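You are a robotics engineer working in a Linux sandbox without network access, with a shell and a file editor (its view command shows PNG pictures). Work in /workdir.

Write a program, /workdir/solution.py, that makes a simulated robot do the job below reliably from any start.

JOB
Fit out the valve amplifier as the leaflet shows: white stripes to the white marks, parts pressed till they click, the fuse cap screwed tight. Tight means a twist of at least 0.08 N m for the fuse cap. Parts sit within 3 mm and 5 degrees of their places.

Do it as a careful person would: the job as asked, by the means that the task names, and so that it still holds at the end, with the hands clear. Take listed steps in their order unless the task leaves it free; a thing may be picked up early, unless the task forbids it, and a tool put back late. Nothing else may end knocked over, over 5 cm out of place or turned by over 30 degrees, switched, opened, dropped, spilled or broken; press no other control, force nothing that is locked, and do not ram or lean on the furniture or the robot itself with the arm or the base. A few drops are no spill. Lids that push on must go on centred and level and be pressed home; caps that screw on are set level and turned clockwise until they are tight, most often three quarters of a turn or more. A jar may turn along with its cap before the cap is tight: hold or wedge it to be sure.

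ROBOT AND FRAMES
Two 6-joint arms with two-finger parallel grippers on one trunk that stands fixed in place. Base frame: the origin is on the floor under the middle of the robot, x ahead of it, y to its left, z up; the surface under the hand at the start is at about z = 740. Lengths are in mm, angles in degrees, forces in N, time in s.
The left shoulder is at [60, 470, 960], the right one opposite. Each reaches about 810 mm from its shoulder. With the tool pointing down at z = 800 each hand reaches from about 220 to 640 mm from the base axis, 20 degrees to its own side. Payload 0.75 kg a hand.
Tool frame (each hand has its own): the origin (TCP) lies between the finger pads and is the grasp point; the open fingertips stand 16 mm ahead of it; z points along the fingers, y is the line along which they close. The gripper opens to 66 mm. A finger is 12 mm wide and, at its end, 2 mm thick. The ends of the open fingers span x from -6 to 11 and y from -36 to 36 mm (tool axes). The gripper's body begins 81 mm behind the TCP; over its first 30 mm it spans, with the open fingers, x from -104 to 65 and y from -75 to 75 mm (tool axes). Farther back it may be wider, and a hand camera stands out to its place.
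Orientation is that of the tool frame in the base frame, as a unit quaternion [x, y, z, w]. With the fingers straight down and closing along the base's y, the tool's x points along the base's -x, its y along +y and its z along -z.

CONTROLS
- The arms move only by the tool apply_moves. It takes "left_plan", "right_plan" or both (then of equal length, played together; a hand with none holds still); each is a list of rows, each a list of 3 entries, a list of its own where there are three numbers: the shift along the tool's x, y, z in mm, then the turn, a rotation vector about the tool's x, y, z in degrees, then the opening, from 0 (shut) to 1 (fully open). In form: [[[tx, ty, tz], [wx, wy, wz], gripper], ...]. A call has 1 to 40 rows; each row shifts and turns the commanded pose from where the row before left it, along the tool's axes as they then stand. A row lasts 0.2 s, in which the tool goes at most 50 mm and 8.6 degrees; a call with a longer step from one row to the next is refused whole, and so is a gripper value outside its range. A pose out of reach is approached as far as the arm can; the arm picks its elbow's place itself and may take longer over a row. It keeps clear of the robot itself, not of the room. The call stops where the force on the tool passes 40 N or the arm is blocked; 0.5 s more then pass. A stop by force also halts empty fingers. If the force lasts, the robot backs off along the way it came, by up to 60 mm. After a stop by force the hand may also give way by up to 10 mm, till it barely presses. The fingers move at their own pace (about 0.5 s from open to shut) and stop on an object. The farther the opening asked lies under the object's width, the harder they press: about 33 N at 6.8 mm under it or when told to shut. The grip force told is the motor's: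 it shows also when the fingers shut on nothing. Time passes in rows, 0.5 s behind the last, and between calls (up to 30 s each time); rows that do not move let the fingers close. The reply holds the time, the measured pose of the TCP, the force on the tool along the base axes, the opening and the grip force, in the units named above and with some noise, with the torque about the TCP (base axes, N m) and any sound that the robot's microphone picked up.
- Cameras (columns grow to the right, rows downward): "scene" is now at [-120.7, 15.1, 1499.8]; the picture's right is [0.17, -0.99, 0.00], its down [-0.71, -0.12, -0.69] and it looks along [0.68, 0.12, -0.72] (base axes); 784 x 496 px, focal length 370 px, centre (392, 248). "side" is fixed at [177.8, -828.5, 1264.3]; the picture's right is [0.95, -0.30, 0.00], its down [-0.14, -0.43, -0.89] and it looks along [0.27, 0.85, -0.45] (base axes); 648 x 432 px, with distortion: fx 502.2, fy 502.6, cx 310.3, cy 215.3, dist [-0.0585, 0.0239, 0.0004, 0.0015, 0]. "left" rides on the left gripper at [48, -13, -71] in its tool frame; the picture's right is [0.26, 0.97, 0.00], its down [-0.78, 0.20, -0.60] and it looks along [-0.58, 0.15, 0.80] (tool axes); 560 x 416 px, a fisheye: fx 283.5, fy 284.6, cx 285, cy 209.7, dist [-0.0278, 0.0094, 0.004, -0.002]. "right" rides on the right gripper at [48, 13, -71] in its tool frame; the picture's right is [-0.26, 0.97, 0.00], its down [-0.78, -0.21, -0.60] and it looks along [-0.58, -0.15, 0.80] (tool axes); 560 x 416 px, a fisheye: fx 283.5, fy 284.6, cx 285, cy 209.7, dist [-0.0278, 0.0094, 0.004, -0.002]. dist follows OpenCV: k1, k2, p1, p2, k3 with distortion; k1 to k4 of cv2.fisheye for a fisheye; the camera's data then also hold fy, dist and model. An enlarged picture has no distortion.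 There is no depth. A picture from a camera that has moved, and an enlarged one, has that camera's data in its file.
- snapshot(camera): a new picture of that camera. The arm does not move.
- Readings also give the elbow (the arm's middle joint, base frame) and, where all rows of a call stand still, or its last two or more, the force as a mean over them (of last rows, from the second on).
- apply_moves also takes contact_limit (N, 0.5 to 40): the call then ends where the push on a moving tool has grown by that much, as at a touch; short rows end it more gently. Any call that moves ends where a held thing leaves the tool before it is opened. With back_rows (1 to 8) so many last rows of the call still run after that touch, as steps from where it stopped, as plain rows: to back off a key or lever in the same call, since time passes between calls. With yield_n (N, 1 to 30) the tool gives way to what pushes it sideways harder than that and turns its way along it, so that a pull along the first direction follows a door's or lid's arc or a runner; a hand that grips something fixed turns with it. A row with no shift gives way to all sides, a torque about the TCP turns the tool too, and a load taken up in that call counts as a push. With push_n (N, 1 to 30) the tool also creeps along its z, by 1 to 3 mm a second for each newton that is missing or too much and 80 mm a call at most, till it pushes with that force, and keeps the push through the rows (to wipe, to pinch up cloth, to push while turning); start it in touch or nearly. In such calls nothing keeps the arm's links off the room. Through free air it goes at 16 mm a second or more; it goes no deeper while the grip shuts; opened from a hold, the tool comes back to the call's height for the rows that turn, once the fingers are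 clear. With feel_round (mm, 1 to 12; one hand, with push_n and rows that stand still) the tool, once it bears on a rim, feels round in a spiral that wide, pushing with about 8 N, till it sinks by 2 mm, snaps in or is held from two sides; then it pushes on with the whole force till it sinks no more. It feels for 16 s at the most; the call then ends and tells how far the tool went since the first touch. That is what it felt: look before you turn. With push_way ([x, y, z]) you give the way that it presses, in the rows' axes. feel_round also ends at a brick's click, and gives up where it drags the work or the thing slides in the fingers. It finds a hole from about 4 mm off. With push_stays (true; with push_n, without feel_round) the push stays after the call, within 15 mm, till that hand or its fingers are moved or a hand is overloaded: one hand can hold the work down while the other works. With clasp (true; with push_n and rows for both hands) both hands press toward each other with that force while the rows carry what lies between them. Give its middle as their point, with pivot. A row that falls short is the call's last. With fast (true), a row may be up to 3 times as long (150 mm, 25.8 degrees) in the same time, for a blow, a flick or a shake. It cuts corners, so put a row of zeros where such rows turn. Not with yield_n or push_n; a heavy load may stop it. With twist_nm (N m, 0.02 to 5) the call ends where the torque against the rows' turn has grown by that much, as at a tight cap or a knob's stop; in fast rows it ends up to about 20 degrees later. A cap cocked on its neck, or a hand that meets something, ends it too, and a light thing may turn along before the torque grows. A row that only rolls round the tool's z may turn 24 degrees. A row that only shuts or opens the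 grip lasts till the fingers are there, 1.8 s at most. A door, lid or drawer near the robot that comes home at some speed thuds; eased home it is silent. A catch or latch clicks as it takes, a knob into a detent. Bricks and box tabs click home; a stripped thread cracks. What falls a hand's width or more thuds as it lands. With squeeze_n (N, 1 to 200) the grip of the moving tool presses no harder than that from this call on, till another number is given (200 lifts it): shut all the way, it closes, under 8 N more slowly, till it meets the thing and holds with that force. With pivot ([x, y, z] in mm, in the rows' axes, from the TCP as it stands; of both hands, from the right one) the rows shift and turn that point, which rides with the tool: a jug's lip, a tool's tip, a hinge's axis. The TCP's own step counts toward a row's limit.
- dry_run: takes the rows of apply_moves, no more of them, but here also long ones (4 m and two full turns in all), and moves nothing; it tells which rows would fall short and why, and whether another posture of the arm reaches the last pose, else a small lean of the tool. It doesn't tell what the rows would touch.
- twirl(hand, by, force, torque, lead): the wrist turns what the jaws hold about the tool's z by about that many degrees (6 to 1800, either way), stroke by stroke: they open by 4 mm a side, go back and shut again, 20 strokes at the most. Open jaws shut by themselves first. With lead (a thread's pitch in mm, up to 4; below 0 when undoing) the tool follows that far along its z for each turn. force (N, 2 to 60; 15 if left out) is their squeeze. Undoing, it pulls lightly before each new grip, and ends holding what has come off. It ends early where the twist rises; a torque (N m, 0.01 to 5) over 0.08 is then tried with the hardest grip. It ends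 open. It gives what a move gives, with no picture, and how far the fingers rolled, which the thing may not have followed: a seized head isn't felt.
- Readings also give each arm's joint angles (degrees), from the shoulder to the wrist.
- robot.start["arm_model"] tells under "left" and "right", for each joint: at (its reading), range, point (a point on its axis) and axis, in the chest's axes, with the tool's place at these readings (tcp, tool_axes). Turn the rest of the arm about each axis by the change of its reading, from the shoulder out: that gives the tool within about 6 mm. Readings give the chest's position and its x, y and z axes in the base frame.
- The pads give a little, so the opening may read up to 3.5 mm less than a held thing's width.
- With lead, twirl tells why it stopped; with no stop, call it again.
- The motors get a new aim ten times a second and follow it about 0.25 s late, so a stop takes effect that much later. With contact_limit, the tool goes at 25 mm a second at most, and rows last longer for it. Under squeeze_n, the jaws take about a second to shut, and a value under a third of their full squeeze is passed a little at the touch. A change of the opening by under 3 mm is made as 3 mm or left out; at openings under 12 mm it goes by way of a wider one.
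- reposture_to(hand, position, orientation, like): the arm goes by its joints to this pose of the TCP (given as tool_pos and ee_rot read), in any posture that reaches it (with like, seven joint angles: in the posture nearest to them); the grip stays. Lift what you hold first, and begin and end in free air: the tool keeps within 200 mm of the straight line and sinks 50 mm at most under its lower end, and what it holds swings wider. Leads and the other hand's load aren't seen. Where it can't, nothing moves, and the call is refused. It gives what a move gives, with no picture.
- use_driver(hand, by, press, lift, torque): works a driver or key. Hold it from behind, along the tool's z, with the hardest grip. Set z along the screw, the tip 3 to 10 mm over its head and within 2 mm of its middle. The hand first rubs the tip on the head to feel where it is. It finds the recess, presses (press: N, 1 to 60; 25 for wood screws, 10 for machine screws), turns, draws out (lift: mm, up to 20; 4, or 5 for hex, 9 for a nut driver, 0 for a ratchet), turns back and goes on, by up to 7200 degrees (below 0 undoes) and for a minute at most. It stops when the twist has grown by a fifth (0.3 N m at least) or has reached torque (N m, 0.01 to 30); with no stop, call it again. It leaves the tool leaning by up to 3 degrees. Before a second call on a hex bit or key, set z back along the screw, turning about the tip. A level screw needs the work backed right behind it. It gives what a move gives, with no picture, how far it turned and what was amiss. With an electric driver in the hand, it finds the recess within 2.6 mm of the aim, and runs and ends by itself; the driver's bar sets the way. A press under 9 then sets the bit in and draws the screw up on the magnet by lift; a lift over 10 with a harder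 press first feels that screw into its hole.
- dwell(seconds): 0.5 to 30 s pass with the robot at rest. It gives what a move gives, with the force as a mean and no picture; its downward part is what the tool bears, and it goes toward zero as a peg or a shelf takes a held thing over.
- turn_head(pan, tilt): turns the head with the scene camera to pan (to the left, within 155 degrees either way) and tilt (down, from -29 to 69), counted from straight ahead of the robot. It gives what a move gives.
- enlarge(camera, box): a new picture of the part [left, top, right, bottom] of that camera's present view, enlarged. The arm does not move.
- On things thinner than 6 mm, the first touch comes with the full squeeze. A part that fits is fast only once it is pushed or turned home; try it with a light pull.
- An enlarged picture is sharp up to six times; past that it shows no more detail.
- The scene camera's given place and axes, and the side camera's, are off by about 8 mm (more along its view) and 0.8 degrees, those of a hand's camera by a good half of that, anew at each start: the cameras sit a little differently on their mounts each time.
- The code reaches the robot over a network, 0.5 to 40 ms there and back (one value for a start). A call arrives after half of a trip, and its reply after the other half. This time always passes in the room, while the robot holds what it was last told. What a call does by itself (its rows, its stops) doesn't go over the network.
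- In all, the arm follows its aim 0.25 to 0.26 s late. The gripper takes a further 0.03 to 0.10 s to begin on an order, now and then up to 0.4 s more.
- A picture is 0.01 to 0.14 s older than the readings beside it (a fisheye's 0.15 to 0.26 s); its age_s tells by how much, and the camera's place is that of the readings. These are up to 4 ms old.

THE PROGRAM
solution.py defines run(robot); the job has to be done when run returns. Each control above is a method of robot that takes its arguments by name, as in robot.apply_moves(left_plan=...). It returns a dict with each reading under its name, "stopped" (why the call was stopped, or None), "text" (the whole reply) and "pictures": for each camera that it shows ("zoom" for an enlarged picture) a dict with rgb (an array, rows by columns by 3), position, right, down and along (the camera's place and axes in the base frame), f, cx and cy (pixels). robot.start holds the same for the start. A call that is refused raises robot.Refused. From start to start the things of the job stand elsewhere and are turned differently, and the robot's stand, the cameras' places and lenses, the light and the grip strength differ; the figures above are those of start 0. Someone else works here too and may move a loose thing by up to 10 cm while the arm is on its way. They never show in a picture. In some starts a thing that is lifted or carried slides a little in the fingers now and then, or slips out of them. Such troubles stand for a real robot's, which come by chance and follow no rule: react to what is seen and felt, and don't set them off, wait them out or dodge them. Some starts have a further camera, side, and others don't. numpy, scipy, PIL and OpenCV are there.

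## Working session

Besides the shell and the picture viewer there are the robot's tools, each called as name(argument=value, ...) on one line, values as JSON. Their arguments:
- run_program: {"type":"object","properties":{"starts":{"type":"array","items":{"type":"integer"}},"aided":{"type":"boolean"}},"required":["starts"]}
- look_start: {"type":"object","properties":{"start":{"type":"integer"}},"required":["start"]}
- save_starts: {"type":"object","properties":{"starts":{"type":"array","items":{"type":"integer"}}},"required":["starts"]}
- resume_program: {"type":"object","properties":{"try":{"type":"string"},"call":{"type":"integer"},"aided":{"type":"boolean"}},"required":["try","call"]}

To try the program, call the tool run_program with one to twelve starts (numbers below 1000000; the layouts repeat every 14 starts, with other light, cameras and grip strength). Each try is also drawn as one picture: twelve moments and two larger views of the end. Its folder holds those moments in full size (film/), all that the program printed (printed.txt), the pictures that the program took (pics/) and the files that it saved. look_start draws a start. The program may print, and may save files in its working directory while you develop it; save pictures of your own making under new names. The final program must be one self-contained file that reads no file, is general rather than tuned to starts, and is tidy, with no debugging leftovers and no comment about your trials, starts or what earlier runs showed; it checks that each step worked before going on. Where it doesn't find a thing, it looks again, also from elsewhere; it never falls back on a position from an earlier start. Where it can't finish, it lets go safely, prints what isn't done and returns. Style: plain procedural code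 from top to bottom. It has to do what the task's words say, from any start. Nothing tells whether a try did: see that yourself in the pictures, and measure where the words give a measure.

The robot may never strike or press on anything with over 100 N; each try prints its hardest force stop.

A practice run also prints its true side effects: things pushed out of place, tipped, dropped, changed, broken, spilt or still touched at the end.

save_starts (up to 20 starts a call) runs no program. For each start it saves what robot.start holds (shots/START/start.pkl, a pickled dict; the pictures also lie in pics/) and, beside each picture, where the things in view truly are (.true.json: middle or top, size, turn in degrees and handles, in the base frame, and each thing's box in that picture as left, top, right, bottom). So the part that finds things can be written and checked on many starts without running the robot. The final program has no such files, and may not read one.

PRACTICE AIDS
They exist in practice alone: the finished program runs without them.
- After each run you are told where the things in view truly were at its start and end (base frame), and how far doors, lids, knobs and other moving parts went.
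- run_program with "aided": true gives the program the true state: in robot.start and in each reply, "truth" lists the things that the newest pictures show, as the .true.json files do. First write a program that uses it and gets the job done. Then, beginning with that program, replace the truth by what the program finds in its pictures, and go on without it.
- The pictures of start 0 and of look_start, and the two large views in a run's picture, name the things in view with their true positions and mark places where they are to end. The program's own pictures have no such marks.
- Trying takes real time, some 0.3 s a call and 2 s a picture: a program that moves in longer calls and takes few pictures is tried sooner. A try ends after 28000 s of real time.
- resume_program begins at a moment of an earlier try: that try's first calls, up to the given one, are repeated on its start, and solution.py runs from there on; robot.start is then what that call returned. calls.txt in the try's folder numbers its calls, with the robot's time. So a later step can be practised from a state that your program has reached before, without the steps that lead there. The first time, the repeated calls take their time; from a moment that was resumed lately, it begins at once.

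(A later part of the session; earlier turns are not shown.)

```bash
cd /workdir; cat src/10_geo.py src/15_arm.py src/20_fit.py
```

```text
"""Fit out the valve amplifier with two arms, as its leaflet shows."""
import itertools

import cv2
import numpy as np
from scipy.linalg import expm
from scipy.ndimage import gaussian_filter1d, maximum_filter1d
from scipy.optimize import least_squares
from scipy.spatial import ConvexHull
from scipy.spatial.transform import Rotation

# ---------------------------------------------------------------------------------------------
# Poses (4 x 4 matrices; millimetres and degrees) and convex solids
# ---------------------------------------------------------------------------------------------
X, Y, Z = np.eye(3)
norm, inv = np.linalg.norm, np.linalg.inv


class Record:
    """A bundle of named values."""

    def __init__(self, **values):
        vars(self).update(values)


def unit(v):
    v = np.asarray(v, float)
    return v / np.maximum(norm(v, axis=-1, keepdims=True), 1e-9)


def wrap(a):
    return (a + 180) % 360 - 180


def sin(a):
    return np.sin(np.radians(a))


def cos(a):
    return np.cos(np.radians(a))


def atan2(y, x):
    return np.degrees(np.arctan2(y, x))


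def acos(value):
    return np.degrees(np.arccos(np.clip(value, -1, 1)))


def angle(a, b):
    return acos(unit(a) @ unit(b))


def shift(x=0., y=0., z=0.):
    return np.array([[1., 0, 0, x], [0, 1, 0, y], [0, 0, 1, z], [0, 0, 0, 1]])


def rx(a):
    c, s = cos(a), sin(a)
    return np.array([[1, 0, 0, 0], [0, c, -s, 0], [0, s, c, 0], [0, 0, 0, 1.]])


def ry(a):
    c, s = cos(a), sin(a)
    return np.array([[c, 0, s, 0], [0, 1, 0, 0], [-s, 0, c, 0], [0, 0, 0, 1.]])


def rz(a):
    c, s = cos(a), sin(a)
    return np.array([[c, -s, 0, 0], [s, c, 0, 0], [0, 0, 1, 0], [0, 0, 0, 1.]])


def frame(position, axes=np.eye(3)):
    T = np.eye(4)
    T[:3, :3], T[:3, 3] = axes, position
    return T


def along(position, z, x_hint):
    """The pose with this z axis whose x axis is nearest to the hint."""
    y = unit(np.cross(z, x_hint))
    return frame(position, np.column_stack([np.cross(y, unit(z)), y, unit(z)]))


def carry(T, points):
    """The points moved by T, or by each of an array of poses."""
    if T.ndim > 2:
        return points @ np.swapaxes(T[..., :3, :3], -1, -2) + T[..., None, :3, 3]
    return np.asarray(points, float) @ T[:3, :3].T + T[:3, 3]


def turn_of(T):
    return np.degrees(Rotation.from_matrix(T[:3, :3]).as_rotvec())


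def turned(rotation_vector, position=(0, 0, 0)):
    return frame(position, Rotation.from_rotvec(np.radians(rotation_vector)).as_matrix())


def heading(v):
    return atan2(v[1], v[0])


def between(A, B, share):
    T = A @ turned(turn_of(inv(A) @ B) * share)
    T[:3, 3] = A[:3, 3] + share * (B[:3, 3] - A[:3, 3])
    return T


def screw(twist):
    v, w = twist[:3], twist[3:]
    return expm(np.array([[0, -w[2], w[1], v[0]], [w[2], 0, -w[0], v[1]], [-w[1], w[0], 0, v[2]], [0, 0, 0, 0]]))


def freedom(T, slide, swing):
    """Twists (rows) that shift along and turn about the axes of T by so much each."""
    rows = [np.r_[T[:3, i] * s, 0, 0, 0] for i, s in enumerate(slide) if s]
    spins = [T[:3, i] * np.radians(s) for i, s in enumerate(swing) if s]
    return np.array(rows + [np.r_[np.cross(T[:3, 3], w), w] for w in spins]).reshape(-1, 6)


def ring_points(radius, z, count=16, centre=(0, 0)):
    a = np.arange(count) * 360 / count
    return np.column_stack([centre[0] + radius * cos(a), centre[1] + radius * sin(a), np.full(count, float(z))])


def hull(points):
    """A convex solid: its corners and its faces' planes (rows n, d with n . x + d <= 0 inside)."""
    points = np.asarray(points, float)
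    planes = np.unique(np.round(ConvexHull(points).equations, 5), axis=0)
    middle = (points.min(0) + points.max(0)) / 2
    return Record(points=points, planes=planes, middle=middle, reach=norm(points - middle, axis=1).max())


def block(xs, ys, zs):
    return hull(list(itertools.product(xs, ys, zs)))


def drum(radius, z0, z1, centre=(0, 0), top_radius=None):
    return hull(np.vstack([ring_points(radius, z0, 16, centre), ring_points(top_radius or radius, z1, 16, centre)]))


def placed(T, solids):
    back = inv(T)
    return [Record(points=carry(T, s.points), planes=s.planes @ back, middle=carry(T, s.middle), reach=s.reach)
            for s in solids]


def depth_outside(solid, points):
    return (points @ solid.planes[:, :3].T + solid.planes[:, 3]).max(-1)


def gap(points, solids):
    """No more than the distance from the solids to the nearest of the points (of each set of them)."""
    return np.min([depth_outside(solid, points).min(-1) for solid in solids], 0)


def skin(solid, step):
    """Points all over a solid's surface, about a step apart."""
    low, high = solid.points.min(0), solid.points.max(0)
    grid = np.array(list(itertools.product(*[np.linspace(a, b, int((b - a) / step) + 2) for a, b in zip(low, high)])))
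    depth = depth_outside(solid, grid)
    return np.vstack([solid.points, grid[(depth < 0.1) & (depth > -0.6 * step)]])


def hidden(points, eye, solids, grow=-0.4):
    """Which of the points the solids (grown by so much) hide from the eye."""
    covered = np.zeros(len(points), bool)
    if not len(points):
        return covered
    middle = points.mean(0)
    extent, way = norm(points - middle, axis=1).max(), eye - middle
    for solid in solids:
        nearest = middle + way * np.clip((solid.middle - middle) @ way / (way @ way), 0, 1)
        if norm(solid.middle - nearest) > solid.reach + extent + 1:
            continue
        at_point = points @ solid.planes[:, :3].T + solid.planes[:, 3] - grow
        at_eye = solid.planes[:, :3] @ eye + solid.planes[:, 3] - grow
        slope = at_eye - at_point
        cross = -at_point / np.where(np.abs(slope) < 1e-9, 1e-9, slope)
        enter = np.where(slope < 0, cross, 0).max(1)
        leave = np.where(slope >= 0, cross, 1).min(1)
        covered |= np.maximum(enter, 0) < np.minimum(leave, 1)
    return covered


# ---------------------------------------------------------------------------------------------
# The arms: waist, shoulder, elbow, forearm roll, wrist pitch, wrist roll
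# ---------------------------------------------------------------------------------------------
HANDS = ("left", "right")
OTHER = {"left": "right", "right": "left"}
SIDE = {"left": -1, "right": 1}
SHOULDER = {"left": np.array([60., 470, 960]), "right": np.array([60., -470, 960])}
UPPER_ARM, ELBOW_OFFSET, FOREARM, WRIST = 305.85, 11.23, 300., 199.7
LOWEST = np.array([-175., -104, 2, -175, 4, -175])
HIGHEST = np.array([175., 70, 178, 175, 126, 175])
STIFFNESS = np.array([0.75, 4.6, 4.0, 0.17, 0.65, 0.18])     # N m a degree
OPENING = 66.
DOWN = ry(180)
arms = {hand: Record(offsets=np.zeros(7)) for hand in HANDS}


def links(hand, q):
    """The frames of the six joints (each turns about its z, y, y, x, y, x) and of the tool."""
    s = SIDE[hand]
    waist = shift(*SHOULDER[hand]) @ rz(s * q[0])
    upper = waist @ ry(q[1] + ELBOW_OFFSET)
    fore = upper @ shift(z=UPPER_ARM) @ ry(q[2] - ELBOW_OFFSET - 90)
    rolled = fore @ shift(FOREARM) @ rx(s * q[3])
    pitched = rolled @ ry(q[4])
    last = pitched @ rx(s * q[5])
    return [waist, upper, fore, rolled, pitched, last, last @ shift(WRIST) @ ry(90)]


def forward(hand, q):
    return links(hand, q)[-1]


def posture(hand, T, slack=4.):
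    """The joint angles that reach T (or each of an array of poses); NaN where they would come
    within the slack (millimetres, degrees) of the arm's limits."""
    wrist = T[..., :3, 3] - WRIST * T[..., :3, 2] - SHOULDER[hand]
    far, waist = norm(wrist, axis=-1), atan2(wrist[..., 1], wrist[..., 0])
    bend = acos((far ** 2 - UPPER_ARM ** 2 - FOREARM ** 2) / (2 * UPPER_ARM * FOREARM))
    rise = 90 - acos(wrist[..., 2] / far) + atan2(FOREARM * sin(bend), UPPER_ARM + FOREARM * cos(bend))
    ahead = np.stack([cos(waist) * cos(bend - rise), sin(waist) * cos(bend - rise), -sin(bend - rise)], -1)
    left = np.stack([-sin(waist), cos(waist), 0 * waist], -1)
    M = np.stack([ahead, left, np.cross(ahead, left)], -2) @ T[..., :3, :3]
    q = np.stack([SIDE[hand] * waist, 90 - rise - ELBOW_OFFSET, bend + ELBOW_OFFSET,
                  SIDE[hand] * atan2(M[..., 1, 2], -M[..., 2, 2]), acos(M[..., 0, 2]),
                  SIDE[hand] * atan2(M[..., 0, 1], -M[..., 0, 0])], -1)
    motors, margins = q - arms[hand].offsets[:6], slack * np.array([1, 0.3, 1, 1, 1, 1])
    good = (far < UPPER_ARM + FOREARM - slack) & ((motors > LOWEST + margins) & (motors < HIGHEST - margins)).all(-1)
    return np.where(good[..., None], q, np.nan)


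def strain(q):
    """How awkward a posture is: 0 when easy, infinite when out of reach."""
    beyond = (np.maximum(q - [90, 60, 150, 100, 108, 150], 0) / [30, 10, 10, 40, 10, 15]
              + np.maximum([-90, -70, 46, -100, 30, -150] - q, 0) / [30, 10, 16, 40, 12, 15])
    return np.nan_to_num((beyond ** 2).sum(-1), nan=np.inf)


def jacobian(hand, q, point=(0, 0, 0)):
    """Rows, one a joint: how a point of the tool moves (metres a radian) and how the tool turns."""
    frames = links(hand, q)
    axes = np.array([F[:3, i] for F, i in zip(frames, (2, 1, 1, 0, 1, 0))])
    axes[[0, 3, 5]] *= SIDE[hand]
    levers = carry(frames[-1], point) - np.array([F[:3, 3] for F in frames[:6]])
    return np.hstack([np.cross(axes, levers) / 1000, axes])


def shoulder_load(hand, q):
    """The torque (N m) of the arm's weight about the shoulder."""
    frames = links(hand, q)
    return sum(weight * carry(inv(frames[0]), frames[i][:3, 3])[0] for i, weight in ((2, 7.9), (4, 7.5), (6, 3))) / 1000


def lead(hand, q, way):
    """How far the motors' aims have to be ahead for the joints to move in these ways (+1, -1)."""
    load = shoulder_load(hand, q)
    sag = jacobian(hand, q, (-17, 0, -100))[:, 2] * [0, 0, 1.25, 5, 2, 16] - [0, 0.16 * load, 0, 0, 0, 0]
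    return sag + way * np.array([0.13, 0.17 + 0.085 * load, 0.35, 0.16, 0.17, 0.13])

# ---------------------------------------------------------------------------------------------
# Fitting outline models to pictures
# An outline is an array of rows: point (3), tangent (3), a vector towards the brighter side (3;
# zero where either side may be brighter) and a weight.
# ---------------------------------------------------------------------------------------------
def view_of(picture, camera):
    """A picture without distortion, made ready for fitting; camera is its pose."""
    rgb = cv2.GaussianBlur(np.asarray(picture["rgb"], np.float32), (0, 0), 0.9)
    light = np.log(rgb + 20)
    slopes = [cv2.Sobel(light, cv2.CV_32F, dx, 1 - dx, scale=1 / 8) for dx in (1, 0)]
    grain = np.percentile(np.abs(slopes[0]), 40)
    return Record(raw=picture["rgb"], rgb=rgb, slopes=slopes, camera=camera, f=picture["f"], size=np.array(rgb.shape[1::-1]),
                  centre=np.array([picture["cx"], picture["cy"]]) - 0.5, faint=0.012 + 4 * grain,
                  maps={}, covers=[], free=np.ones(rgb.shape[:2], np.float32))


def project(view, points):
    q = carry(inv(view.camera), points)
    return view.f * q[..., :2] / np.maximum(q[..., 2:], 1) + view.centre


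def sight(view, pixel):
    pixel = np.asarray(pixel, float)
    flat = (pixel - view.centre) / view.f
    return unit(np.concatenate([flat, np.ones(flat.shape[:-1] + (1,))], -1)) @ view.camera[:3, :3].T


def on_level(view, pixel, z):
    ray = sight(view, pixel)
    return view.camera[:3, 3] + ray * ((z - view.camera[2, 3]) / ray[..., 2:])


def inside(view, pixels, border=3):
    return ((pixels >= border) & (pixels < view.size - border)).all(-1)


def sample(image, pixels):
    pixels = np.asarray(pixels, np.float32)
    grid = pixels.reshape(len(pixels), -1, 2)
    values = cv2.remap(image, grid, None, cv2.INTER_LINEAR, borderMode=cv2.BORDER_REPLICATE)
    return values.reshape(pixels.shape[:-1] + image.shape[2:])


def line_edge(a, b, bright=(0, 0, 0), weight=1., step=3.):
    a, b = np.asarray(a, float), np.asarray(b, float)
    count = max(1, round(norm(b - a) / step))
    rows = np.tile(np.r_[a, unit(b - a), bright, weight], (count, 1))
    rows[:, :3] += np.outer((np.arange(count) + 0.5) / count, b - a)
    return rows


def round_edge(centre, radius, outside=0, upward=0, weight=1., step=3.):
    """A level circle; outside and upward (1, 0 or -1) tell which side of it is brighter."""
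    count = max(8, round(2 * np.pi * radius / step))
    out = ring_points(1, 0, count)
    return np.column_stack([centre + radius * out, np.cross(Z, out), outside * out + upward * Z,
                            np.full(count, weight)])


def flank_edges(eye, centre, low, high, outside=0, weight=1., step=3.):
    """The two outlines of an upright cone's flank between low and high, each (radius, z)."""
    (r0, z0), (r1, z1) = low, high
    to_eye = eye - [centre[0], centre[1], z0]
    share = (r0 + to_eye[2] * (r1 - r0) / (z1 - z0)) / max(norm(to_eye[:2]), 1e-6)
    if abs(share) >= 0.98:
        return np.zeros((0, 10))
    rows = []
    for side in (-1, 1):
        a = heading(to_eye) + side * np.degrees(np.arccos(share))
        out = np.array([cos(a), sin(a), 0])
        rows.append(line_edge(np.r_[centre[:2], z0] + r0 * out, np.r_[centre[:2], z1] + r1 * out,
                              outside * out, weight, step))
    return np.vstack(rows)


def trace(view, outline, T, twists):
    """The outline's visible points in the picture, with their normals and how the twists move them."""
    eye = view.camera[:3, 3]
    rows = outline(carry(inv(T), eye))
    points = carry(T, rows[:, :3])
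    pixels = project(view, points)
    seen = inside(view, pixels) & ((points - eye) @ view.camera[:3, 2] > 15)
    seen[seen] = ~hidden(points[seen], eye, view.covers, 0.8)
    if view.free is not None and len(rows):
        seen &= sample(view.free, pixels) > 0.5
    rows, points, pixels = rows[seen], points[seen], pixels[seen]
    tangent = project(view, points + 0.1 * rows[:, 3:6] @ T[:3, :3].T) - pixels
    normal = unit(tangent) @ [[0, 1], [-1, 0]]
    side = ((project(view, points + 0.1 * rows[:, 6:9] @ T[:3, :3].T) - pixels) * normal).sum(1)
    signed = np.abs(side) > 1e-3
    normal[signed & (side < 0)] *= -1
    moved = points + 0.01 * (twists[:, None, :3] + np.cross(twists[:, None, 3:], points))
    flow = (project(view, moved) - pixels) / 0.01
    squeezed = norm(tangent, axis=1) * norm(points - eye, axis=1) / (0.1 * view.f)
    return Record(pixels=pixels, normal=normal, signed=signed, flow=flow, rows=rows,
                  weight=rows[:, 9] * np.clip(squeezed, 0.1, 1))


def edge_strength(view, across, lengthwise, signed):
    """0 to 1: how clearly the colour steps across an edge, given the slopes across and along it."""
    step = np.where(signed, 1.4 * across @ np.float32([0.25, 0.55, 0.2]), norm(across, axis=-1) / 1.6)
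    step = np.maximum(step - 0.6 * norm(lengthwise, axis=-1), 0)
    return step, step ** 2 / (step ** 2 + view.faint ** 2)


def edge_maps(view, cell):
    """Edge strength in cells of so many pixels, for 12 signed and 6 unsigned directions."""
    if cell not in view.maps:
        if "fine" not in view.maps:
            gx, gy = view.slopes
            luminance = np.float32([0.25, 0.55, 0.2]) * 1.4
            view.maps["fine"] = fine = [None] * 18
            for k in range(6):
                c, s = np.float32(cos(30 * k)), np.float32(sin(30 * k))
                across, lengthwise = gx * c + gy * s, gy * c - gx * s
                spoil = 0.45 * np.sqrt(cv2.transform(lengthwise ** 2, np.ones((1, 3))))
                step = cv2.transform(across, luminance[None])
                colour = np.sqrt(cv2.transform(across ** 2, np.ones((1, 3)))) / 1.6
                for index, value in ((k, step), (k + 6, -step), (k + 12, colour)):
                    value = np.maximum(value - spoil, 0) ** 2
                    fine[index] = value / (value + np.float32(view.faint ** 2))
        maps = []
        for fine in view.maps["fine"]:
            near = cv2.dilate(cv2.blur(fine, (2, 2)), np.ones((cell + 1, cell + 1), np.uint8))
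            near = cv2.blur(near, (cell + 1, cell + 1))[cell // 2::cell, cell // 2::cell]
            maps.append(np.pad(near - 0.6 * cv2.blur(near, (9, 9)), 1))
        view.maps[cell] = np.array(maps)
    return view.maps[cell]


def edge_layers(traced):
    direction = np.round(atan2(traced.normal[:, 1], traced.normal[:, 0]) / 30).astype(int)
    return np.where(traced.signed, direction % 12, 12 + direction % 6)


def rough_scores(view, traced, offsets, cell):
    """How well the traced outline lies on edges for each row of offsets (amounts of its twists)."""
    maps = edge_maps(view, cell)
    pixels = traced.pixels + np.tensordot(offsets, traced.flow, 1)
    cells = np.clip((pixels / cell + 1).astype(int), 0, np.array(maps.shape[:0:-1]) - 1)
    return maps[edge_layers(traced), cells[..., 1], cells[..., 0]] @ traced.weight


def rough_guesses(views, outline, T, twists, count):
    """The likeliest poses on a grid over the twists' range, as amounts of the twists."""
    traces = [trace(view, outline, T, twists) for view in views]
    flow = np.concatenate([t.flow.reshape(len(twists), -1) for t in traces], 1)
    if flow.shape[1] < 20:
        return [np.zeros(len(twists))]
    modes, spans, _ = np.linalg.svd(flow / np.sqrt(flow.shape[1] / 2), full_matrices=False)
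    for cell in (3, 4, 6, 8, 12, 16, 24):
        steps = np.floor(2.6 * spans / cell + 0.3).astype(int)
        if np.prod(2. * steps + 1) < 20000:
            break
    grid = np.array(list(itertools.product(*[np.arange(-n, n + 1) for n in steps])))
    offsets = grid * cell / np.maximum(spans, 1e-6) @ modes.T
    near = norm(offsets, axis=1) < 3.2
    grid, offsets = grid[near], offsets[near]
    total = sum(t.weight.sum() for t in traces)
    score = sum(rough_scores(v, t, offsets, cell) for v, t in zip(views, traces)) / total
    score -= 0.004 * (offsets ** 2).sum(1)
    guesses = []
    for _ in range(count):
        best = score.argmax()
        if score[best] > -9:
            guesses.append((offsets[best], cell))
        score[np.abs(grid - grid[best]).max(1) <= 1] = -10
    return guesses


def edge_candidates(view, traced, reach):
    """For each point, the offsets along its normal of the four clearest edges, and their strengths."""
    n = traced.normal[:, None, None]
    t = n @ [[0, 1], [-1, 0]]
    offsets = np.arange(-reach - 1, reach + 2.)
    pixels = traced.pixels[:, None, None] + offsets[:, None, None] * n + np.array([-1.5, 0, 1.5])[:, None] * t
    gx, gy = (sample(slope, pixels).mean(2) for slope in view.slopes)
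    step, strength = edge_strength(view, gx * n[..., 0] + gy * n[..., 1], gx * t[..., 0] + gy * t[..., 1],
                                   traced.signed[:, None])
    left, middle, right = step[:, :-2], step[:, 1:-1], step[:, 2:]
    peak = np.where((middle > left) & (middle >= right), strength[:, 1:-1], 0)
    exact = offsets[1:-1] + np.clip(0.5 * (right - left) / np.maximum(2 * middle - left - right, 1e-9), -0.5, 0.5)
    order = np.argsort(-peak * (1 - 0.3 * np.abs(exact) / reach), axis=1)[:, :4]
    return np.take_along_axis(exact, order, 1), np.take_along_axis(peak, order, 1)


def settle(views, outline, T0, twists, amounts, blur, sharp):
    """Pull the outline onto the nearest edges, ever more narrowly."""
    found = Record(pose=screw(amounts @ twists) @ T0, score=0., support=0., amounts=amounts,
                   spread=np.eye(len(twists)))
    for width in [w for w in (8, 5, 3, 2) if sharp < w <= blur] + [sharp, sharp]:
        traces = [(v, trace(v, outline, found.pose, twists)) for v in views]
        traces = [(v, t) for v, t in traces if len(t.weight)]
        if sum(len(t.weight) for _, t in traces) < 8:
            return found
        candidates = [edge_candidates(v, t, int(2.5 * width + 2)) for v, t in traces]
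        offset, strength = (np.vstack([c[i] for c in candidates]) for i in (0, 1))
        slope = np.vstack([np.einsum("kni,ni->nk", t.flow, t.normal) for _, t in traces])
        weight = np.concatenate([t.weight for _, t in traces])
        change = np.zeros(len(twists))
        for _ in range(4):
            belief = strength * np.exp(-0.5 * ((offset - (slope @ change)[:, None]) / width) ** 2)
            share = belief / (belief.sum(1, keepdims=True) + 0.15) * weight[:, None] / (3 * width ** 2)
            information = (slope.T * share.sum(1)) @ slope + np.eye(len(twists))
            change = np.linalg.solve(information, slope.T @ (share * offset).sum(1) - found.amounts)
        amounts = found.amounts + change
        support = belief.max(1) @ weight
        found = Record(pose=screw(amounts @ twists) @ T0, score=support / weight.sum(), support=support,
                       amounts=amounts, spread=np.linalg.inv(information))
    return found


def fit(views, outline, T, twists, tries=3, sharp=1.2):
    """The pose near T, within the twists' range, at which the outline best matches the pictures."""
    starts = [(np.zeros(len(twists)), 3)]
    if tries:
        starts += [g for g in rough_guesses(views, outline, T, twists, tries) if isinstance(g, tuple)]
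    results = [settle(views, outline, T, twists, amounts, max(cell, 3), sharp) for amounts, cell in starts]
    return max(results, key=lambda r: r.support * (1 - 0.006 * r.amounts @ r.amounts))
```

```bash
cd /workdir; cat src/30_models.py src/32_parts.py src/35_hand.py src/40_move.py
```

```text
# ---------------------------------------------------------------------------------------------
# The chassis. Its frame: the middle of the red deck, x to the right and y to the back as the
# leaflet shows it, z up.
# ---------------------------------------------------------------------------------------------
TABLE, MAT, LYING, DECK = 740., 748., 760., 788.
TABLE_GREY = 100.       # the table's brightness in a balanced picture
LARGE_PINS = np.array([(0, -6.5), (8, 0), (-8, 0), (0, 9.5)])
SMALL_PINS = 0.7 * LARGE_PINS
SOCKETS = [(-105, -18, 14, 12.7, SMALL_PINS), (105, -18, 14, 12.7, SMALL_PINS), (-40, -12, 17, 17, LARGE_PINS),
           (40, -12, 17, 17, LARGE_PINS), (-30, 60, 17, 17, LARGE_PINS)]     # x, y, radius, height, holes
CLAMPS = [(25, 62), (73, 62)]
SHAFTS = [(-75, -70), (0, -70), (75, -70)]
FUSE_HOLDER = (118, 62)
TRANSFORMER = (-105, 52)
LETTERS = [(-46.9, [-87.35, -5.6, 0.15, 4.5, 7.05, 12.45, 15.1, 58.2, 62.55, 69.75, 76.25, 83.5, 89.5],
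            [(-87, -84), (-72, -70), (-66, -64), (-12, -9), (15, 19), (56, 66), (70, 79), (89, 94)],
            [(-87, -84), (-72, -70), (-66, -64), (-12, -9), (-6, -2), (15, 19), (70, 79), (83, 94)]),
           (41.7, [106.75, 112.5, 116.85, 125.8], [(106, 111), (125, 130)], [(113, 116), (125, 130)])]
CHASSIS_SOLIDS = ([block((-140, 140), (-98, 98), (-48, 0)), block((-130, -80), (22, 82), (0, 40)),
                   block((-123, -87), (30, 74), (40, 51)), drum(9, 0, 20, FUSE_HOLDER)]
                  + [block((s * 140, s * 152), (-100, 100), (-48, 4)) for s in (-1, 1)]
                  + [drum(r, 0, h, (x, y)) for x, y, r, h, _ in SOCKETS]
                  + [drum(3.2, 0, 16, c) for c in SHAFTS] + [drum(19, 0, 12, c) for c in CLAMPS])


def deck_edges():
    rows = []
    for x, y, radius, height, holes in SOCKETS:
        rows.append(round_edge((x, y, height), radius, -1))
        rows += [round_edge((x + a, y + b, height), 1.6 + radius / 20, 1, weight=0.6) for a, b in holes[:3]]
    marks = [(x, y - 22, 1.3) for x, y, *_ in SOCKETS] + [(x, y - 22, 0.85) for x, y in SHAFTS]
    for x, y, half in marks:
        for s in (-1, 1):
            rows.append(line_edge((x + s * half, y - 3, 0), (x + s * half, y + 3, 0), -s * X, 1.5, 1.5))
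            rows.append(line_edge((x - 0.4, y + s * 3.6, 0), (x + 0.4, y + s * 3.6, 0), -s * Y, 1.5, 0.4))
    for y, stems, tops, bottoms in LETTERS:
        rows += [line_edge((x + s * 0.72, y - 1.5, 0), (x + s * 0.72, y + 2.5, 0), -s * X, 0.5, 2)
                 for x in stems for s in (-1, 1)]
        rows += [line_edge((a, y + s * 3.35, 0), (b, y + s * 3.35, 0), -s * Y, 1, 2)
                 for s, spans in ((1, tops), (-1, bottoms)) for a, b in spans]
    rows += [round_edge((x, y, 12), radius, weight=0.6) for x, y in CLAMPS for radius in (16.1, 18.9)]
    rows += [round_edge((x, y, 16), 2.2, weight=0.5) for x, y in SHAFTS]
    for s in (-1, 1):
        rows.append(line_edge((-138, s * 97.8, -0.2), (138, s * 97.8, -0.2), weight=0.5, step=5))
        rows.append(line_edge((s * 139.9, -95, 0), (s * 139.9, 95, 0), -s * X, 0.4, 5))
        rows.append(line_edge((-105 + s * 25.1, 24, 0), (-105 + s * 25.1, 80, 0), s * X, 0.7))
        rows.append(line_edge((-128, 52 + s * 30.1, 0), (-82, 52 + s * 30.1, 0), s * Y, 0.7))
    return np.vstack(rows)


DECK_EDGES = deck_edges()


def chassis_outline(eye):
    rows = [DECK_EDGES, round_edge((*FUSE_HOLDER, 20), 8.9, weight=0.6, step=2),
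            round_edge((*FUSE_HOLDER, 0), 9.05, 1, step=2), flank_edges(eye, FUSE_HOLDER, (9, 1), (9, 19), 1, step=2)]
    rows += [flank_edges(eye, (x, y), (r, 3), (r, h), -1, 0.6) for x, y, r, h, _ in SOCKETS[2:]]
    rows = np.vstack(rows)
    return rows[~hidden(rows[:, :3], eye, CHASSIS_SOLIDS[:-2])]



# ---------------------------------------------------------------------------------------------
# The parts. A part's frame: the middle of its foot, z up its axis, its white stripe towards -y.
# ---------------------------------------------------------------------------------------------
def end_edge(eye, radius, z, upward, outside, rim=1., crease=0., step=2.5):
    """The edge of a drum's upper (1) or lower (-1) end: where it is the outline, and where a crease."""
    rows = round_edge((0, 0, z), radius, step=step)
    near = (rows[:, :2] * (eye - rows[:, :3])[:, :2]).sum(1) > 0
    face_seen = (eye[2] - z) * upward > 0
    outline = near != face_seen
    rows[outline, 6:9] = outside * (Z * upward + (unit(rows[outline, :3] * [1, 1, 0]) if face_seen else 0))
    rows[:, 9] = np.where(outline, rim, crease * face_seen)
    return rows[rows[:, 9] > 0]


def drum_edges(eye, radius, z0, z1, outside=0, weight=1., creases=(0, 0), bevel=0.):
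    return [flank_edges(eye, (0, 0), (radius, z0 + 1), (radius, z1 - 1), outside, weight, 2.5),
            end_edge(eye, radius - bevel, z0, -1, outside, weight, creases[0]),
            end_edge(eye, radius - bevel, z1, 1, outside, weight, creases[1])]


def band_edges(eye, radius, z0, z1, step=2.5):
    rows = np.vstack([round_edge((0, 0, z), radius, 0, upward, 1.5, step) for z, upward in ((z0, 1), (z1, -1))])
    return rows[(unit(rows[:, :2]) * unit(eye - rows[:, :3])[:, :2]).sum(1) > 0.25]


def valve_outline(kind, eye):
    (radius, _), (_, neck), *glass = kind.profile
    rows = drum_edges(eye, radius, 0, neck, int(kind.colour == "dark"), 1.5, bevel=0.4)
    rows += [flank_edges(eye, (0, 0), a, b, 0, 0.8, 2.5) for a, b in zip(glass, glass[1:])]
    rows.append(end_edge(eye, *glass[-1], 1, 0, 0.5))
    rows += [round_edge((0, 0, z), kind.mica[0], weight=0.3, step=2.5) for z in kind.mica[1:]]
    return rows


def capacitor_outline(kind, eye):
    return drum_edges(eye, kind.radius, 0, kind.height, bevel=0.8) + [band_edges(eye, kind.radius, 8, 11)]


def screen_outline(kind, eye):
    return drum_edges(eye, kind.radius, 0, kind.height, creases=(1, 1))


def knob_outline(kind, eye):
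    dark, rim = int(kind.colour == "dark"), kind.radius - 1
    rows = [flank_edges(eye, (0, 0), (kind.radius - 0.3, 1), (kind.radius, kind.height - 1.5), dark, 1, 2.5),
            end_edge(eye, kind.radius - 0.3, 0, -1, dark, 1, 0.7), end_edge(eye, rim, kind.height, 1, dark, 1, 0.7)]
    if eye[2] < 0:
        rows.append(round_edge((0, 0, 0), 9.6 if kind is CAP else 3.6, 1, step=1.5))
    if eye[2] > kind.height and kind is not CAP:
        z = kind.height + 0.4
        rows += [line_edge((1.1 * s, -1.8, z), (1.1 * s, -rim, z), -s * X, 1.5, 1) for s in (-1, 1)]
        rows += [line_edge((-0.7, -r, z), (0.7, -r, z), s * Y, 1.5, 0.5) for r, s in ((1.8, -1), (rim, 1))]
    return rows


def fuse_outline(kind, eye):
    return [flank_edges(eye, (0, 0), (2.8, 7.5), (2.8, 24.5), -1, 1, 1.5), band_edges(eye, 3, 7, 25, 1),
            *[flank_edges(eye, (0, 0), (3, z), (3, z + 7), 0, 1, 1.5) for z in (0, 25)],
            end_edge(eye, 3, 32, 1, 0, 1, 1, 1), end_edge(eye, 3, 0, -1, 0, 1, 1, 1)]


def cover_outline(kind, eye):
    half, middle, rows = np.array([29, 35, kind.height / 2]), Z * kind.height / 2, []
    for axis, a, b in ((0, 1, 2), (1, 2, 0), (2, 0, 1)):
        for sa, sb in itertools.product((-1, 1), repeat=2):
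            u, v, w = np.eye(3)[a] * sa, np.eye(3)[b] * sb, np.eye(3)[axis]
            corner = middle + half * (u + v)
            faces = [n for n in (u, v) if (eye - corner) @ n > 0]
            if faces:
                outward = faces[0] * (half @ np.abs(faces[0])) - half * (u + v)
                rows.append(line_edge(corner - w * (half - 2), corner + w * (half - 2),
                                      -outward * (len(faces) == 1), 1 if len(faces) == 1 else 0.4))
    return rows


def part_kind(name, profile, colour, edges, paint, pins=0, mica=None):
    """profile: the radius at rising heights; paint: rows of colour, height from, height to, half width."""
    radius, height = max(r for r, _ in profile), profile[-1][1]
    kind = Record(name=name, profile=profile, colour=colour, paint=paint, pins=pins, mica=mica,
                  radius=radius, height=height)
    kind.outline = lambda eye: np.vstack(edges(kind, eye))
    kind.solids = [hull(np.vstack([ring_points(r, z, 12) for r, z in profile]))]
    kind.solids += [drum(0.72 * profile[0][0], -pins, 0)] if pins else []
    return kind


def drum_kind(name, radius, height, colour, edges, more_paint=()):
    return part_kind(name, [(radius, 0), (radius, height)], colour, edges,
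                     [(colour, 3, height - 3, 0.7 * radius), *more_paint])


LARGE = part_kind("large valve", [(15, 0), (15, 22), (13.4, 23), (21, 62), (19.7, 72.5), (13.3, 84), (12.6, 93),
                                  (8, 98.5), (4, 100)], "dark", valve_outline,
                  [("dark", 3, 19, 10), ("glass", 38, 72, 4)], 14, (11, 33.3, 78.3))
BROWN = part_kind("brown-based valve", [(15, 0), (15, 22), (14.4, 23), (14.4, 69), (11.6, 76), (6, 79.5)], "rust",
                  valve_outline, [("rust", 3, 19, 10), ("glass", 37, 61, 4)], 14, (11, 34, 62.8))
SMALL = part_kind("small valve", [(10.4, 0), (10.4, 16), (10.2, 17), (10.2, 47.5), (8.7, 53), (4, 56)], "dark",
                  valve_outline, [("dark", 2, 14, 7), ("glass", 29, 42, 3)], 10, (7.8, 27.5, 44))
CAPACITOR = drum_kind("capacitor", 15, 60, "blue", capacitor_outline)
SCREEN = drum_kind("screen", 18, 76, "grey", screen_outline, [("shaded", 12, 64, 9)])
GREY_KNOB = drum_kind("grey knob", 12.5, 18, "grey", knob_outline)
BLACK_KNOB = drum_kind("black knob", 17, 18, "dark", knob_outline)
CAP = drum_kind("fuse cap", 13, 25, "yellow", knob_outline)
FUSE = part_kind("fuse", [(3, 0), (3, 32)], "grey", fuse_outline, [("grey", 13, 23, 1)])
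COVER = drum_kind("transformer cover", 29, 56, "dark", cover_outline)
COVER.solids = [block((-29, 29), (-35, 35), (0, 56))]
for _kind in (LARGE, BROWN, SMALL, CAPACITOR, SCREEN, GREY_KNOB, BLACK_KNOB, CAP, FUSE, COVER):
    _kind.points = np.vstack([skin(solid, 12) for solid in _kind.solids])
LONG, KNOBS = [LARGE, BROWN, SMALL, SCREEN, CAPACITOR], [BLACK_KNOB, GREY_KNOB]
STANCES = {COVER: (["standing"], []), FUSE: ([], ["lying", "standing"]), **dict.fromkeys(LONG, (["lying", "standing"], [])),
           **dict.fromkeys(KNOBS + [CAP], (["standing"], ["inverted", "lying"]))}       # the usual ones, the odd ones
SEARCH_ORDER = [COVER, CAPACITOR, CAP, BLACK_KNOB, BROWN, LARGE, SCREEN, SMALL, GREY_KNOB, FUSE]

STANDS = [(90.5, y, 18.2, 12.6, 16) for y in (-80, 0, 80)] + [(-4.2, y, 13.2, 8.7, 12) for y in (-70, 70)]
FUSE_STAND = [(-4.2, 85, 8.2, 4.4, 10)]     # x, y, outer and inner radius, height
RIM = 4
TRAY_SOLIDS = [block((-160, 160), (-140, 140), (-8, 0))] + [
    solid for s in (-1, 1) for solid in (block((s * 154, s * 160), (-140, 140), (0, RIM)),
                                         block((-160, 160), (s * 134, s * 140), (0, RIM)))]


def stand_edges(x, y, outer, inner, height, step=3.):
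    return np.vstack([round_edge((x, y, height), radius, outside, 0, 2, step) for radius, outside in ((outer, -1), (inner, 1))])


def tray_edges(stands):
    """In the frame of the middle of a tray's mat, with x along its longer sides."""
    rows = [stand_edges(*stand) for stand in stands]
    for s, (inset, brighter) in itertools.product((-1, 1), ((0, -1), (6, 1))):
        x, y = s * (160 - inset), s * (140 - inset)
        rows += [line_edge((x, -130, RIM), (x, 130, RIM), s * brighter * X, step=8),
                 line_edge((-150, y, RIM), (150, y, RIM), s * brighter * Y, step=8)]
    return np.vstack(rows)


# ---------------------------------------------------------------------------------------------
# The hand, in the tool frame
# ---------------------------------------------------------------------------------------------
MOUNT = {"left": turned([-31.14, -23.95, 72.41], [48, -12.7, -71]),
         "right": turned([-25.69, -33.34, 100.74], [48, 12.7, -71])}
FINGER = np.array([(16.5, -1, 9, 0, 1.5), (0, -6.8, 12.5, 1.5, 7), (-26, -16, 18, 4, 17.5),
                   (-42, -22, 25, 4, 26), (-72, -26, 26, 3, 26)])           # z, x from, x to, y from, y to
PAD, TIP = np.array([3.5, 0, 8]), np.array([4, 0, 16.5])
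PALM = {hand: [block((-24, 24), (-75, 75), (-96, -72)), block((-28, 25), (-21, 21), (-135, -96)),
               block((-108, -28), (-23, 23), (-138, -96)), drum(35, -200, -135),
               block((40, 66), (SIDE[hand] * 13 - 13, SIDE[hand] * 13 + 13), (-90, -64))] for hand in HANDS}
FINGER_SOLIDS = {s: [hull([(x, s * y, row[0]) for row in rows for x in row[1:3] for y in row[3:]])
                     for rows in (FINGER[:3], FINGER[2:])] for s in (-1, 1)}


def finger_solids(width):
    return [solid for s, solids in FINGER_SOLIDS.items() for solid in placed(shift(y=s * width / 2), solids)]


def finger_edges(width):
    """The fingers' outlines as the hand's own camera sees them."""
    rows = []
    for s in (-1, 1):
        edges = [((9.45, 1.5, 14), (14.6, 11, -10), (0, 1, 1), 1)]
        if width > 18:
            edges += [((-1.9, 0.16, 14), (-15.85, 3.9, -26), (-1, -0.3, 0), 1),
                      ((-1, 0.25, 16.1), (7, -0.45, 17.2), (0, -1, 1), 2)]
        for a, b, bright, weight in edges:
            a, b = (np.array([a, b]) + [0, width / 2, 0]) * [1, s, 1]
            rows.append(line_edge(a, b, np.multiply(bright, [1, s, 1]), weight, 1.5))
    return np.vstack(rows)


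# ---------------------------------------------------------------------------------------------
# Moving. Joint angles and poses are true ones (readings plus the calibrated offsets); the
# motors' aims run ahead of them by what friction, sag and a wanted push take up.
# ---------------------------------------------------------------------------------------------
state, world = Record(), Record()


class Trouble(Exception):
    """A step did not work."""


def note(reply):
    """Keep what a reply tells about the arms."""
    state.reading = reply
    state.heard += "".join(line for line in reply["text"].splitlines() if line.startswith("heard"))
    for hand, arm in arms.items():
        q = np.delete(np.array(reply[hand + "_joint angles"], float), 2)
        miss = reply[hand + "_tool_pos"] - forward(hand, q)[:3, 3]
        slopes = np.radians(1000 * jacobian(hand, q)[:, :3])
        arm.motors = q + slopes @ np.linalg.solve(slopes.T @ slopes + 4 * np.eye(3), miss)
        arm.width = reply[hand + "_gripper_width"]
    return reply


def true_joints(hand, motors, offsets):
    load = shoulder_load(hand, motors)
    return motors + offsets[:6] + [0, offsets[6] * (load - 6), 0, 0, 0, 0]


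def joints(hand):
    return true_joints(hand, arms[hand].motors, arms[hand].offsets)


def tool(hand):
    return forward(hand, joints(hand))


def reset_aim(hand):
    """Set the motors' aim to where the arm stands."""
    arm = arms[hand]
    arm.aim, arm.way = forward(hand, arm.motors + lead(hand, arm.motors, 0)), np.zeros(6)
    try:
        note(state.robot.reposture_to(hand=hand, position=arm.aim[:3, 3].tolist(),
                                      orientation=Rotation.from_matrix(arm.aim[:3, :3]).as_quat().tolist(),
                                      like=np.insert(arm.motors, 2, 0).tolist()))
    except state.robot.Refused:
        arm.aim = forward(hand, arm.motors)


def rows_to(arm, aim):
    """Rows from the arm's present aim to a new one, rounded as the robot rounds them."""
    start, rows = arm.aim, []
    step = inv(start) @ aim
    count = int(max(norm(step[:3, 3]) / 49, norm(turn_of(step)) / 8.5)) + 1
    for i in range(count):
        step = inv(arm.aim) @ between(start, aim, (i + 1) / count)
        slide, turn = np.round(step[:3, 3], 1), np.round(turn_of(step), 2)
        arm.aim = arm.aim @ turned(turn, slide)
        rows.append([slide.tolist(), turn.tolist(), arm.opening / OPENING])
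    return rows


def rows_along(hand, path, pushes=None):
    """Rows that take the joints along the path; pushes (rows of N m) are for the motors to add."""
    arm, rows = arms[hand], []
    last = joints(hand)
    for i, q in enumerate(path):
        arm.way = np.where(np.abs(q - last) > 0.02, np.sign(q - last), arm.way)
        motors = 2 * q - true_joints(hand, q, arm.offsets)
        motors += lead(hand, motors, arm.way) + arm.trim[(arm.way > 0).astype(int), range(6)]
        if pushes is not None:
            motors += pushes[i] / STIFFNESS
        rows += rows_to(arm, forward(hand, np.clip(motors, LOWEST + [1, 1, 1, 1, -9, 1], HIGHEST - 0.5)))
        last = q
    return rows


def play(plans, rest=1, **options):
    """Send the hands' rows, with so many rows of rest behind them; tell whether they ended at a twist."""
    length = max(len(rows) for rows in plans.values()) + rest
    for hand, rows in plans.items():
        rows += [[[0, 0, 0], [0, 0, 0], arms[hand].opening / OPENING]] * (length - len(rows))
    for first in range(0, length, 40):
        reply = note(state.robot.apply_moves(**{hand + "_plan": rows[first:first + 40]
                                                for hand, rows in plans.items()}, **options))
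        for hand in plans:
            if reply["stopped"] or f"{hand} hand out of reach" in reply["text"]:
                reset_aim(hand)
        if reply["stopped"]:
            if "torque grew" in reply["stopped"]:
                return True
            raise Trouble(f"a move was stopped ({reply['stopped']})")
    return False


def follow(paths, rest=1):
    """Move through free air along the hands' paths, and learn from where the joints come to rest."""
    before = {hand: joints(hand) for hand in paths}
    play({hand: rows_along(hand, path) for hand, path in paths.items()}, rest)
    for hand, path in paths.items():
        arm, short = arms[hand], path[-1] - joints(hand)
        moved = np.abs(path[-1] - before[hand]) > 0.03
        if rest and np.abs(short).max() < 2.5:
            arm.trim *= 1 if np.abs(path[-1] - before[hand]).max() < 15 else 0.6
            arm.trim[(arm.way > 0).astype(int), range(6)] += 0.5 * short * moved
            arm.trim = np.clip(arm.trim, -0.8, 0.8)


def paced(hand, corners, speed=40., spin=7.5):
    """Joint angles, one a row, along straight pieces in joint space, easing off at the end."""
    fine = np.vstack([np.linspace(a, b, int(np.abs(b - a).max() / 3) + 2)[:-1]
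                      for a, b in zip(corners, corners[1:])] + [corners[-1]])
    poses = [forward(hand, q) for q in fine]
    steps = [inv(a) @ b for a, b in zip(poses, poses[1:])]
    rows = np.cumsum([0] + [max(norm(s[:3, 3]) / speed, norm(turn_of(s)) / spin, 1e-6) for s in steps])
    marks = np.linspace(0, rows[-1], int(rows[-1]) + 2)[1:]
    if rows[-1] > 2:
        marks = np.r_[0.4, np.linspace(0.4, rows[-1] - 0.3, int(rows[-1]) + 1)[1:], rows[-1]]
    return np.column_stack([np.interp(marks, rows, fine[:, j]) for j in range(6)])


def line(hand, A, B, step):
    """Joint angles along the straight way of the tool from A to B."""
    count = int(max(norm(B[:3, 3] - A[:3, 3]) / step, norm(turn_of(inv(A) @ B)) / 6)) + 1
    path = posture(hand, np.array([between(A, B, (i + 1) / count) for i in range(count)]), 0.5)
    if np.isnan(path).any() or np.abs(np.diff(path, axis=0)).max(initial=0) > 60:
        raise Trouble("a place is out of reach")
    return path


def straight(hand, T, step=12., rest=1):
    """Move the tool straight to T, by so many millimetres a row."""
    follow({hand: line(hand, tool(hand), T, step)}, rest)


def settle_at(hand, T, point=(0, 0, 0), within=0.8, tries=5):
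    """Correct the tool's pose till a point of it is that near its place (its height matters less)."""
    for _ in range(tries):
        now = tool(hand)
        if norm((carry(now, point) - carry(T, point)) * [1, 1, 0.5]) < within and norm(turn_of(inv(now) @ T)) < 1:
            break
        straight(hand, T)


def grip(hand, opening, squeeze=200):
    arms[hand].opening = float(np.clip(opening, 0, OPENING))
    play({hand: []}, 1, squeeze_n=squeeze)
    return arms[hand].width
```

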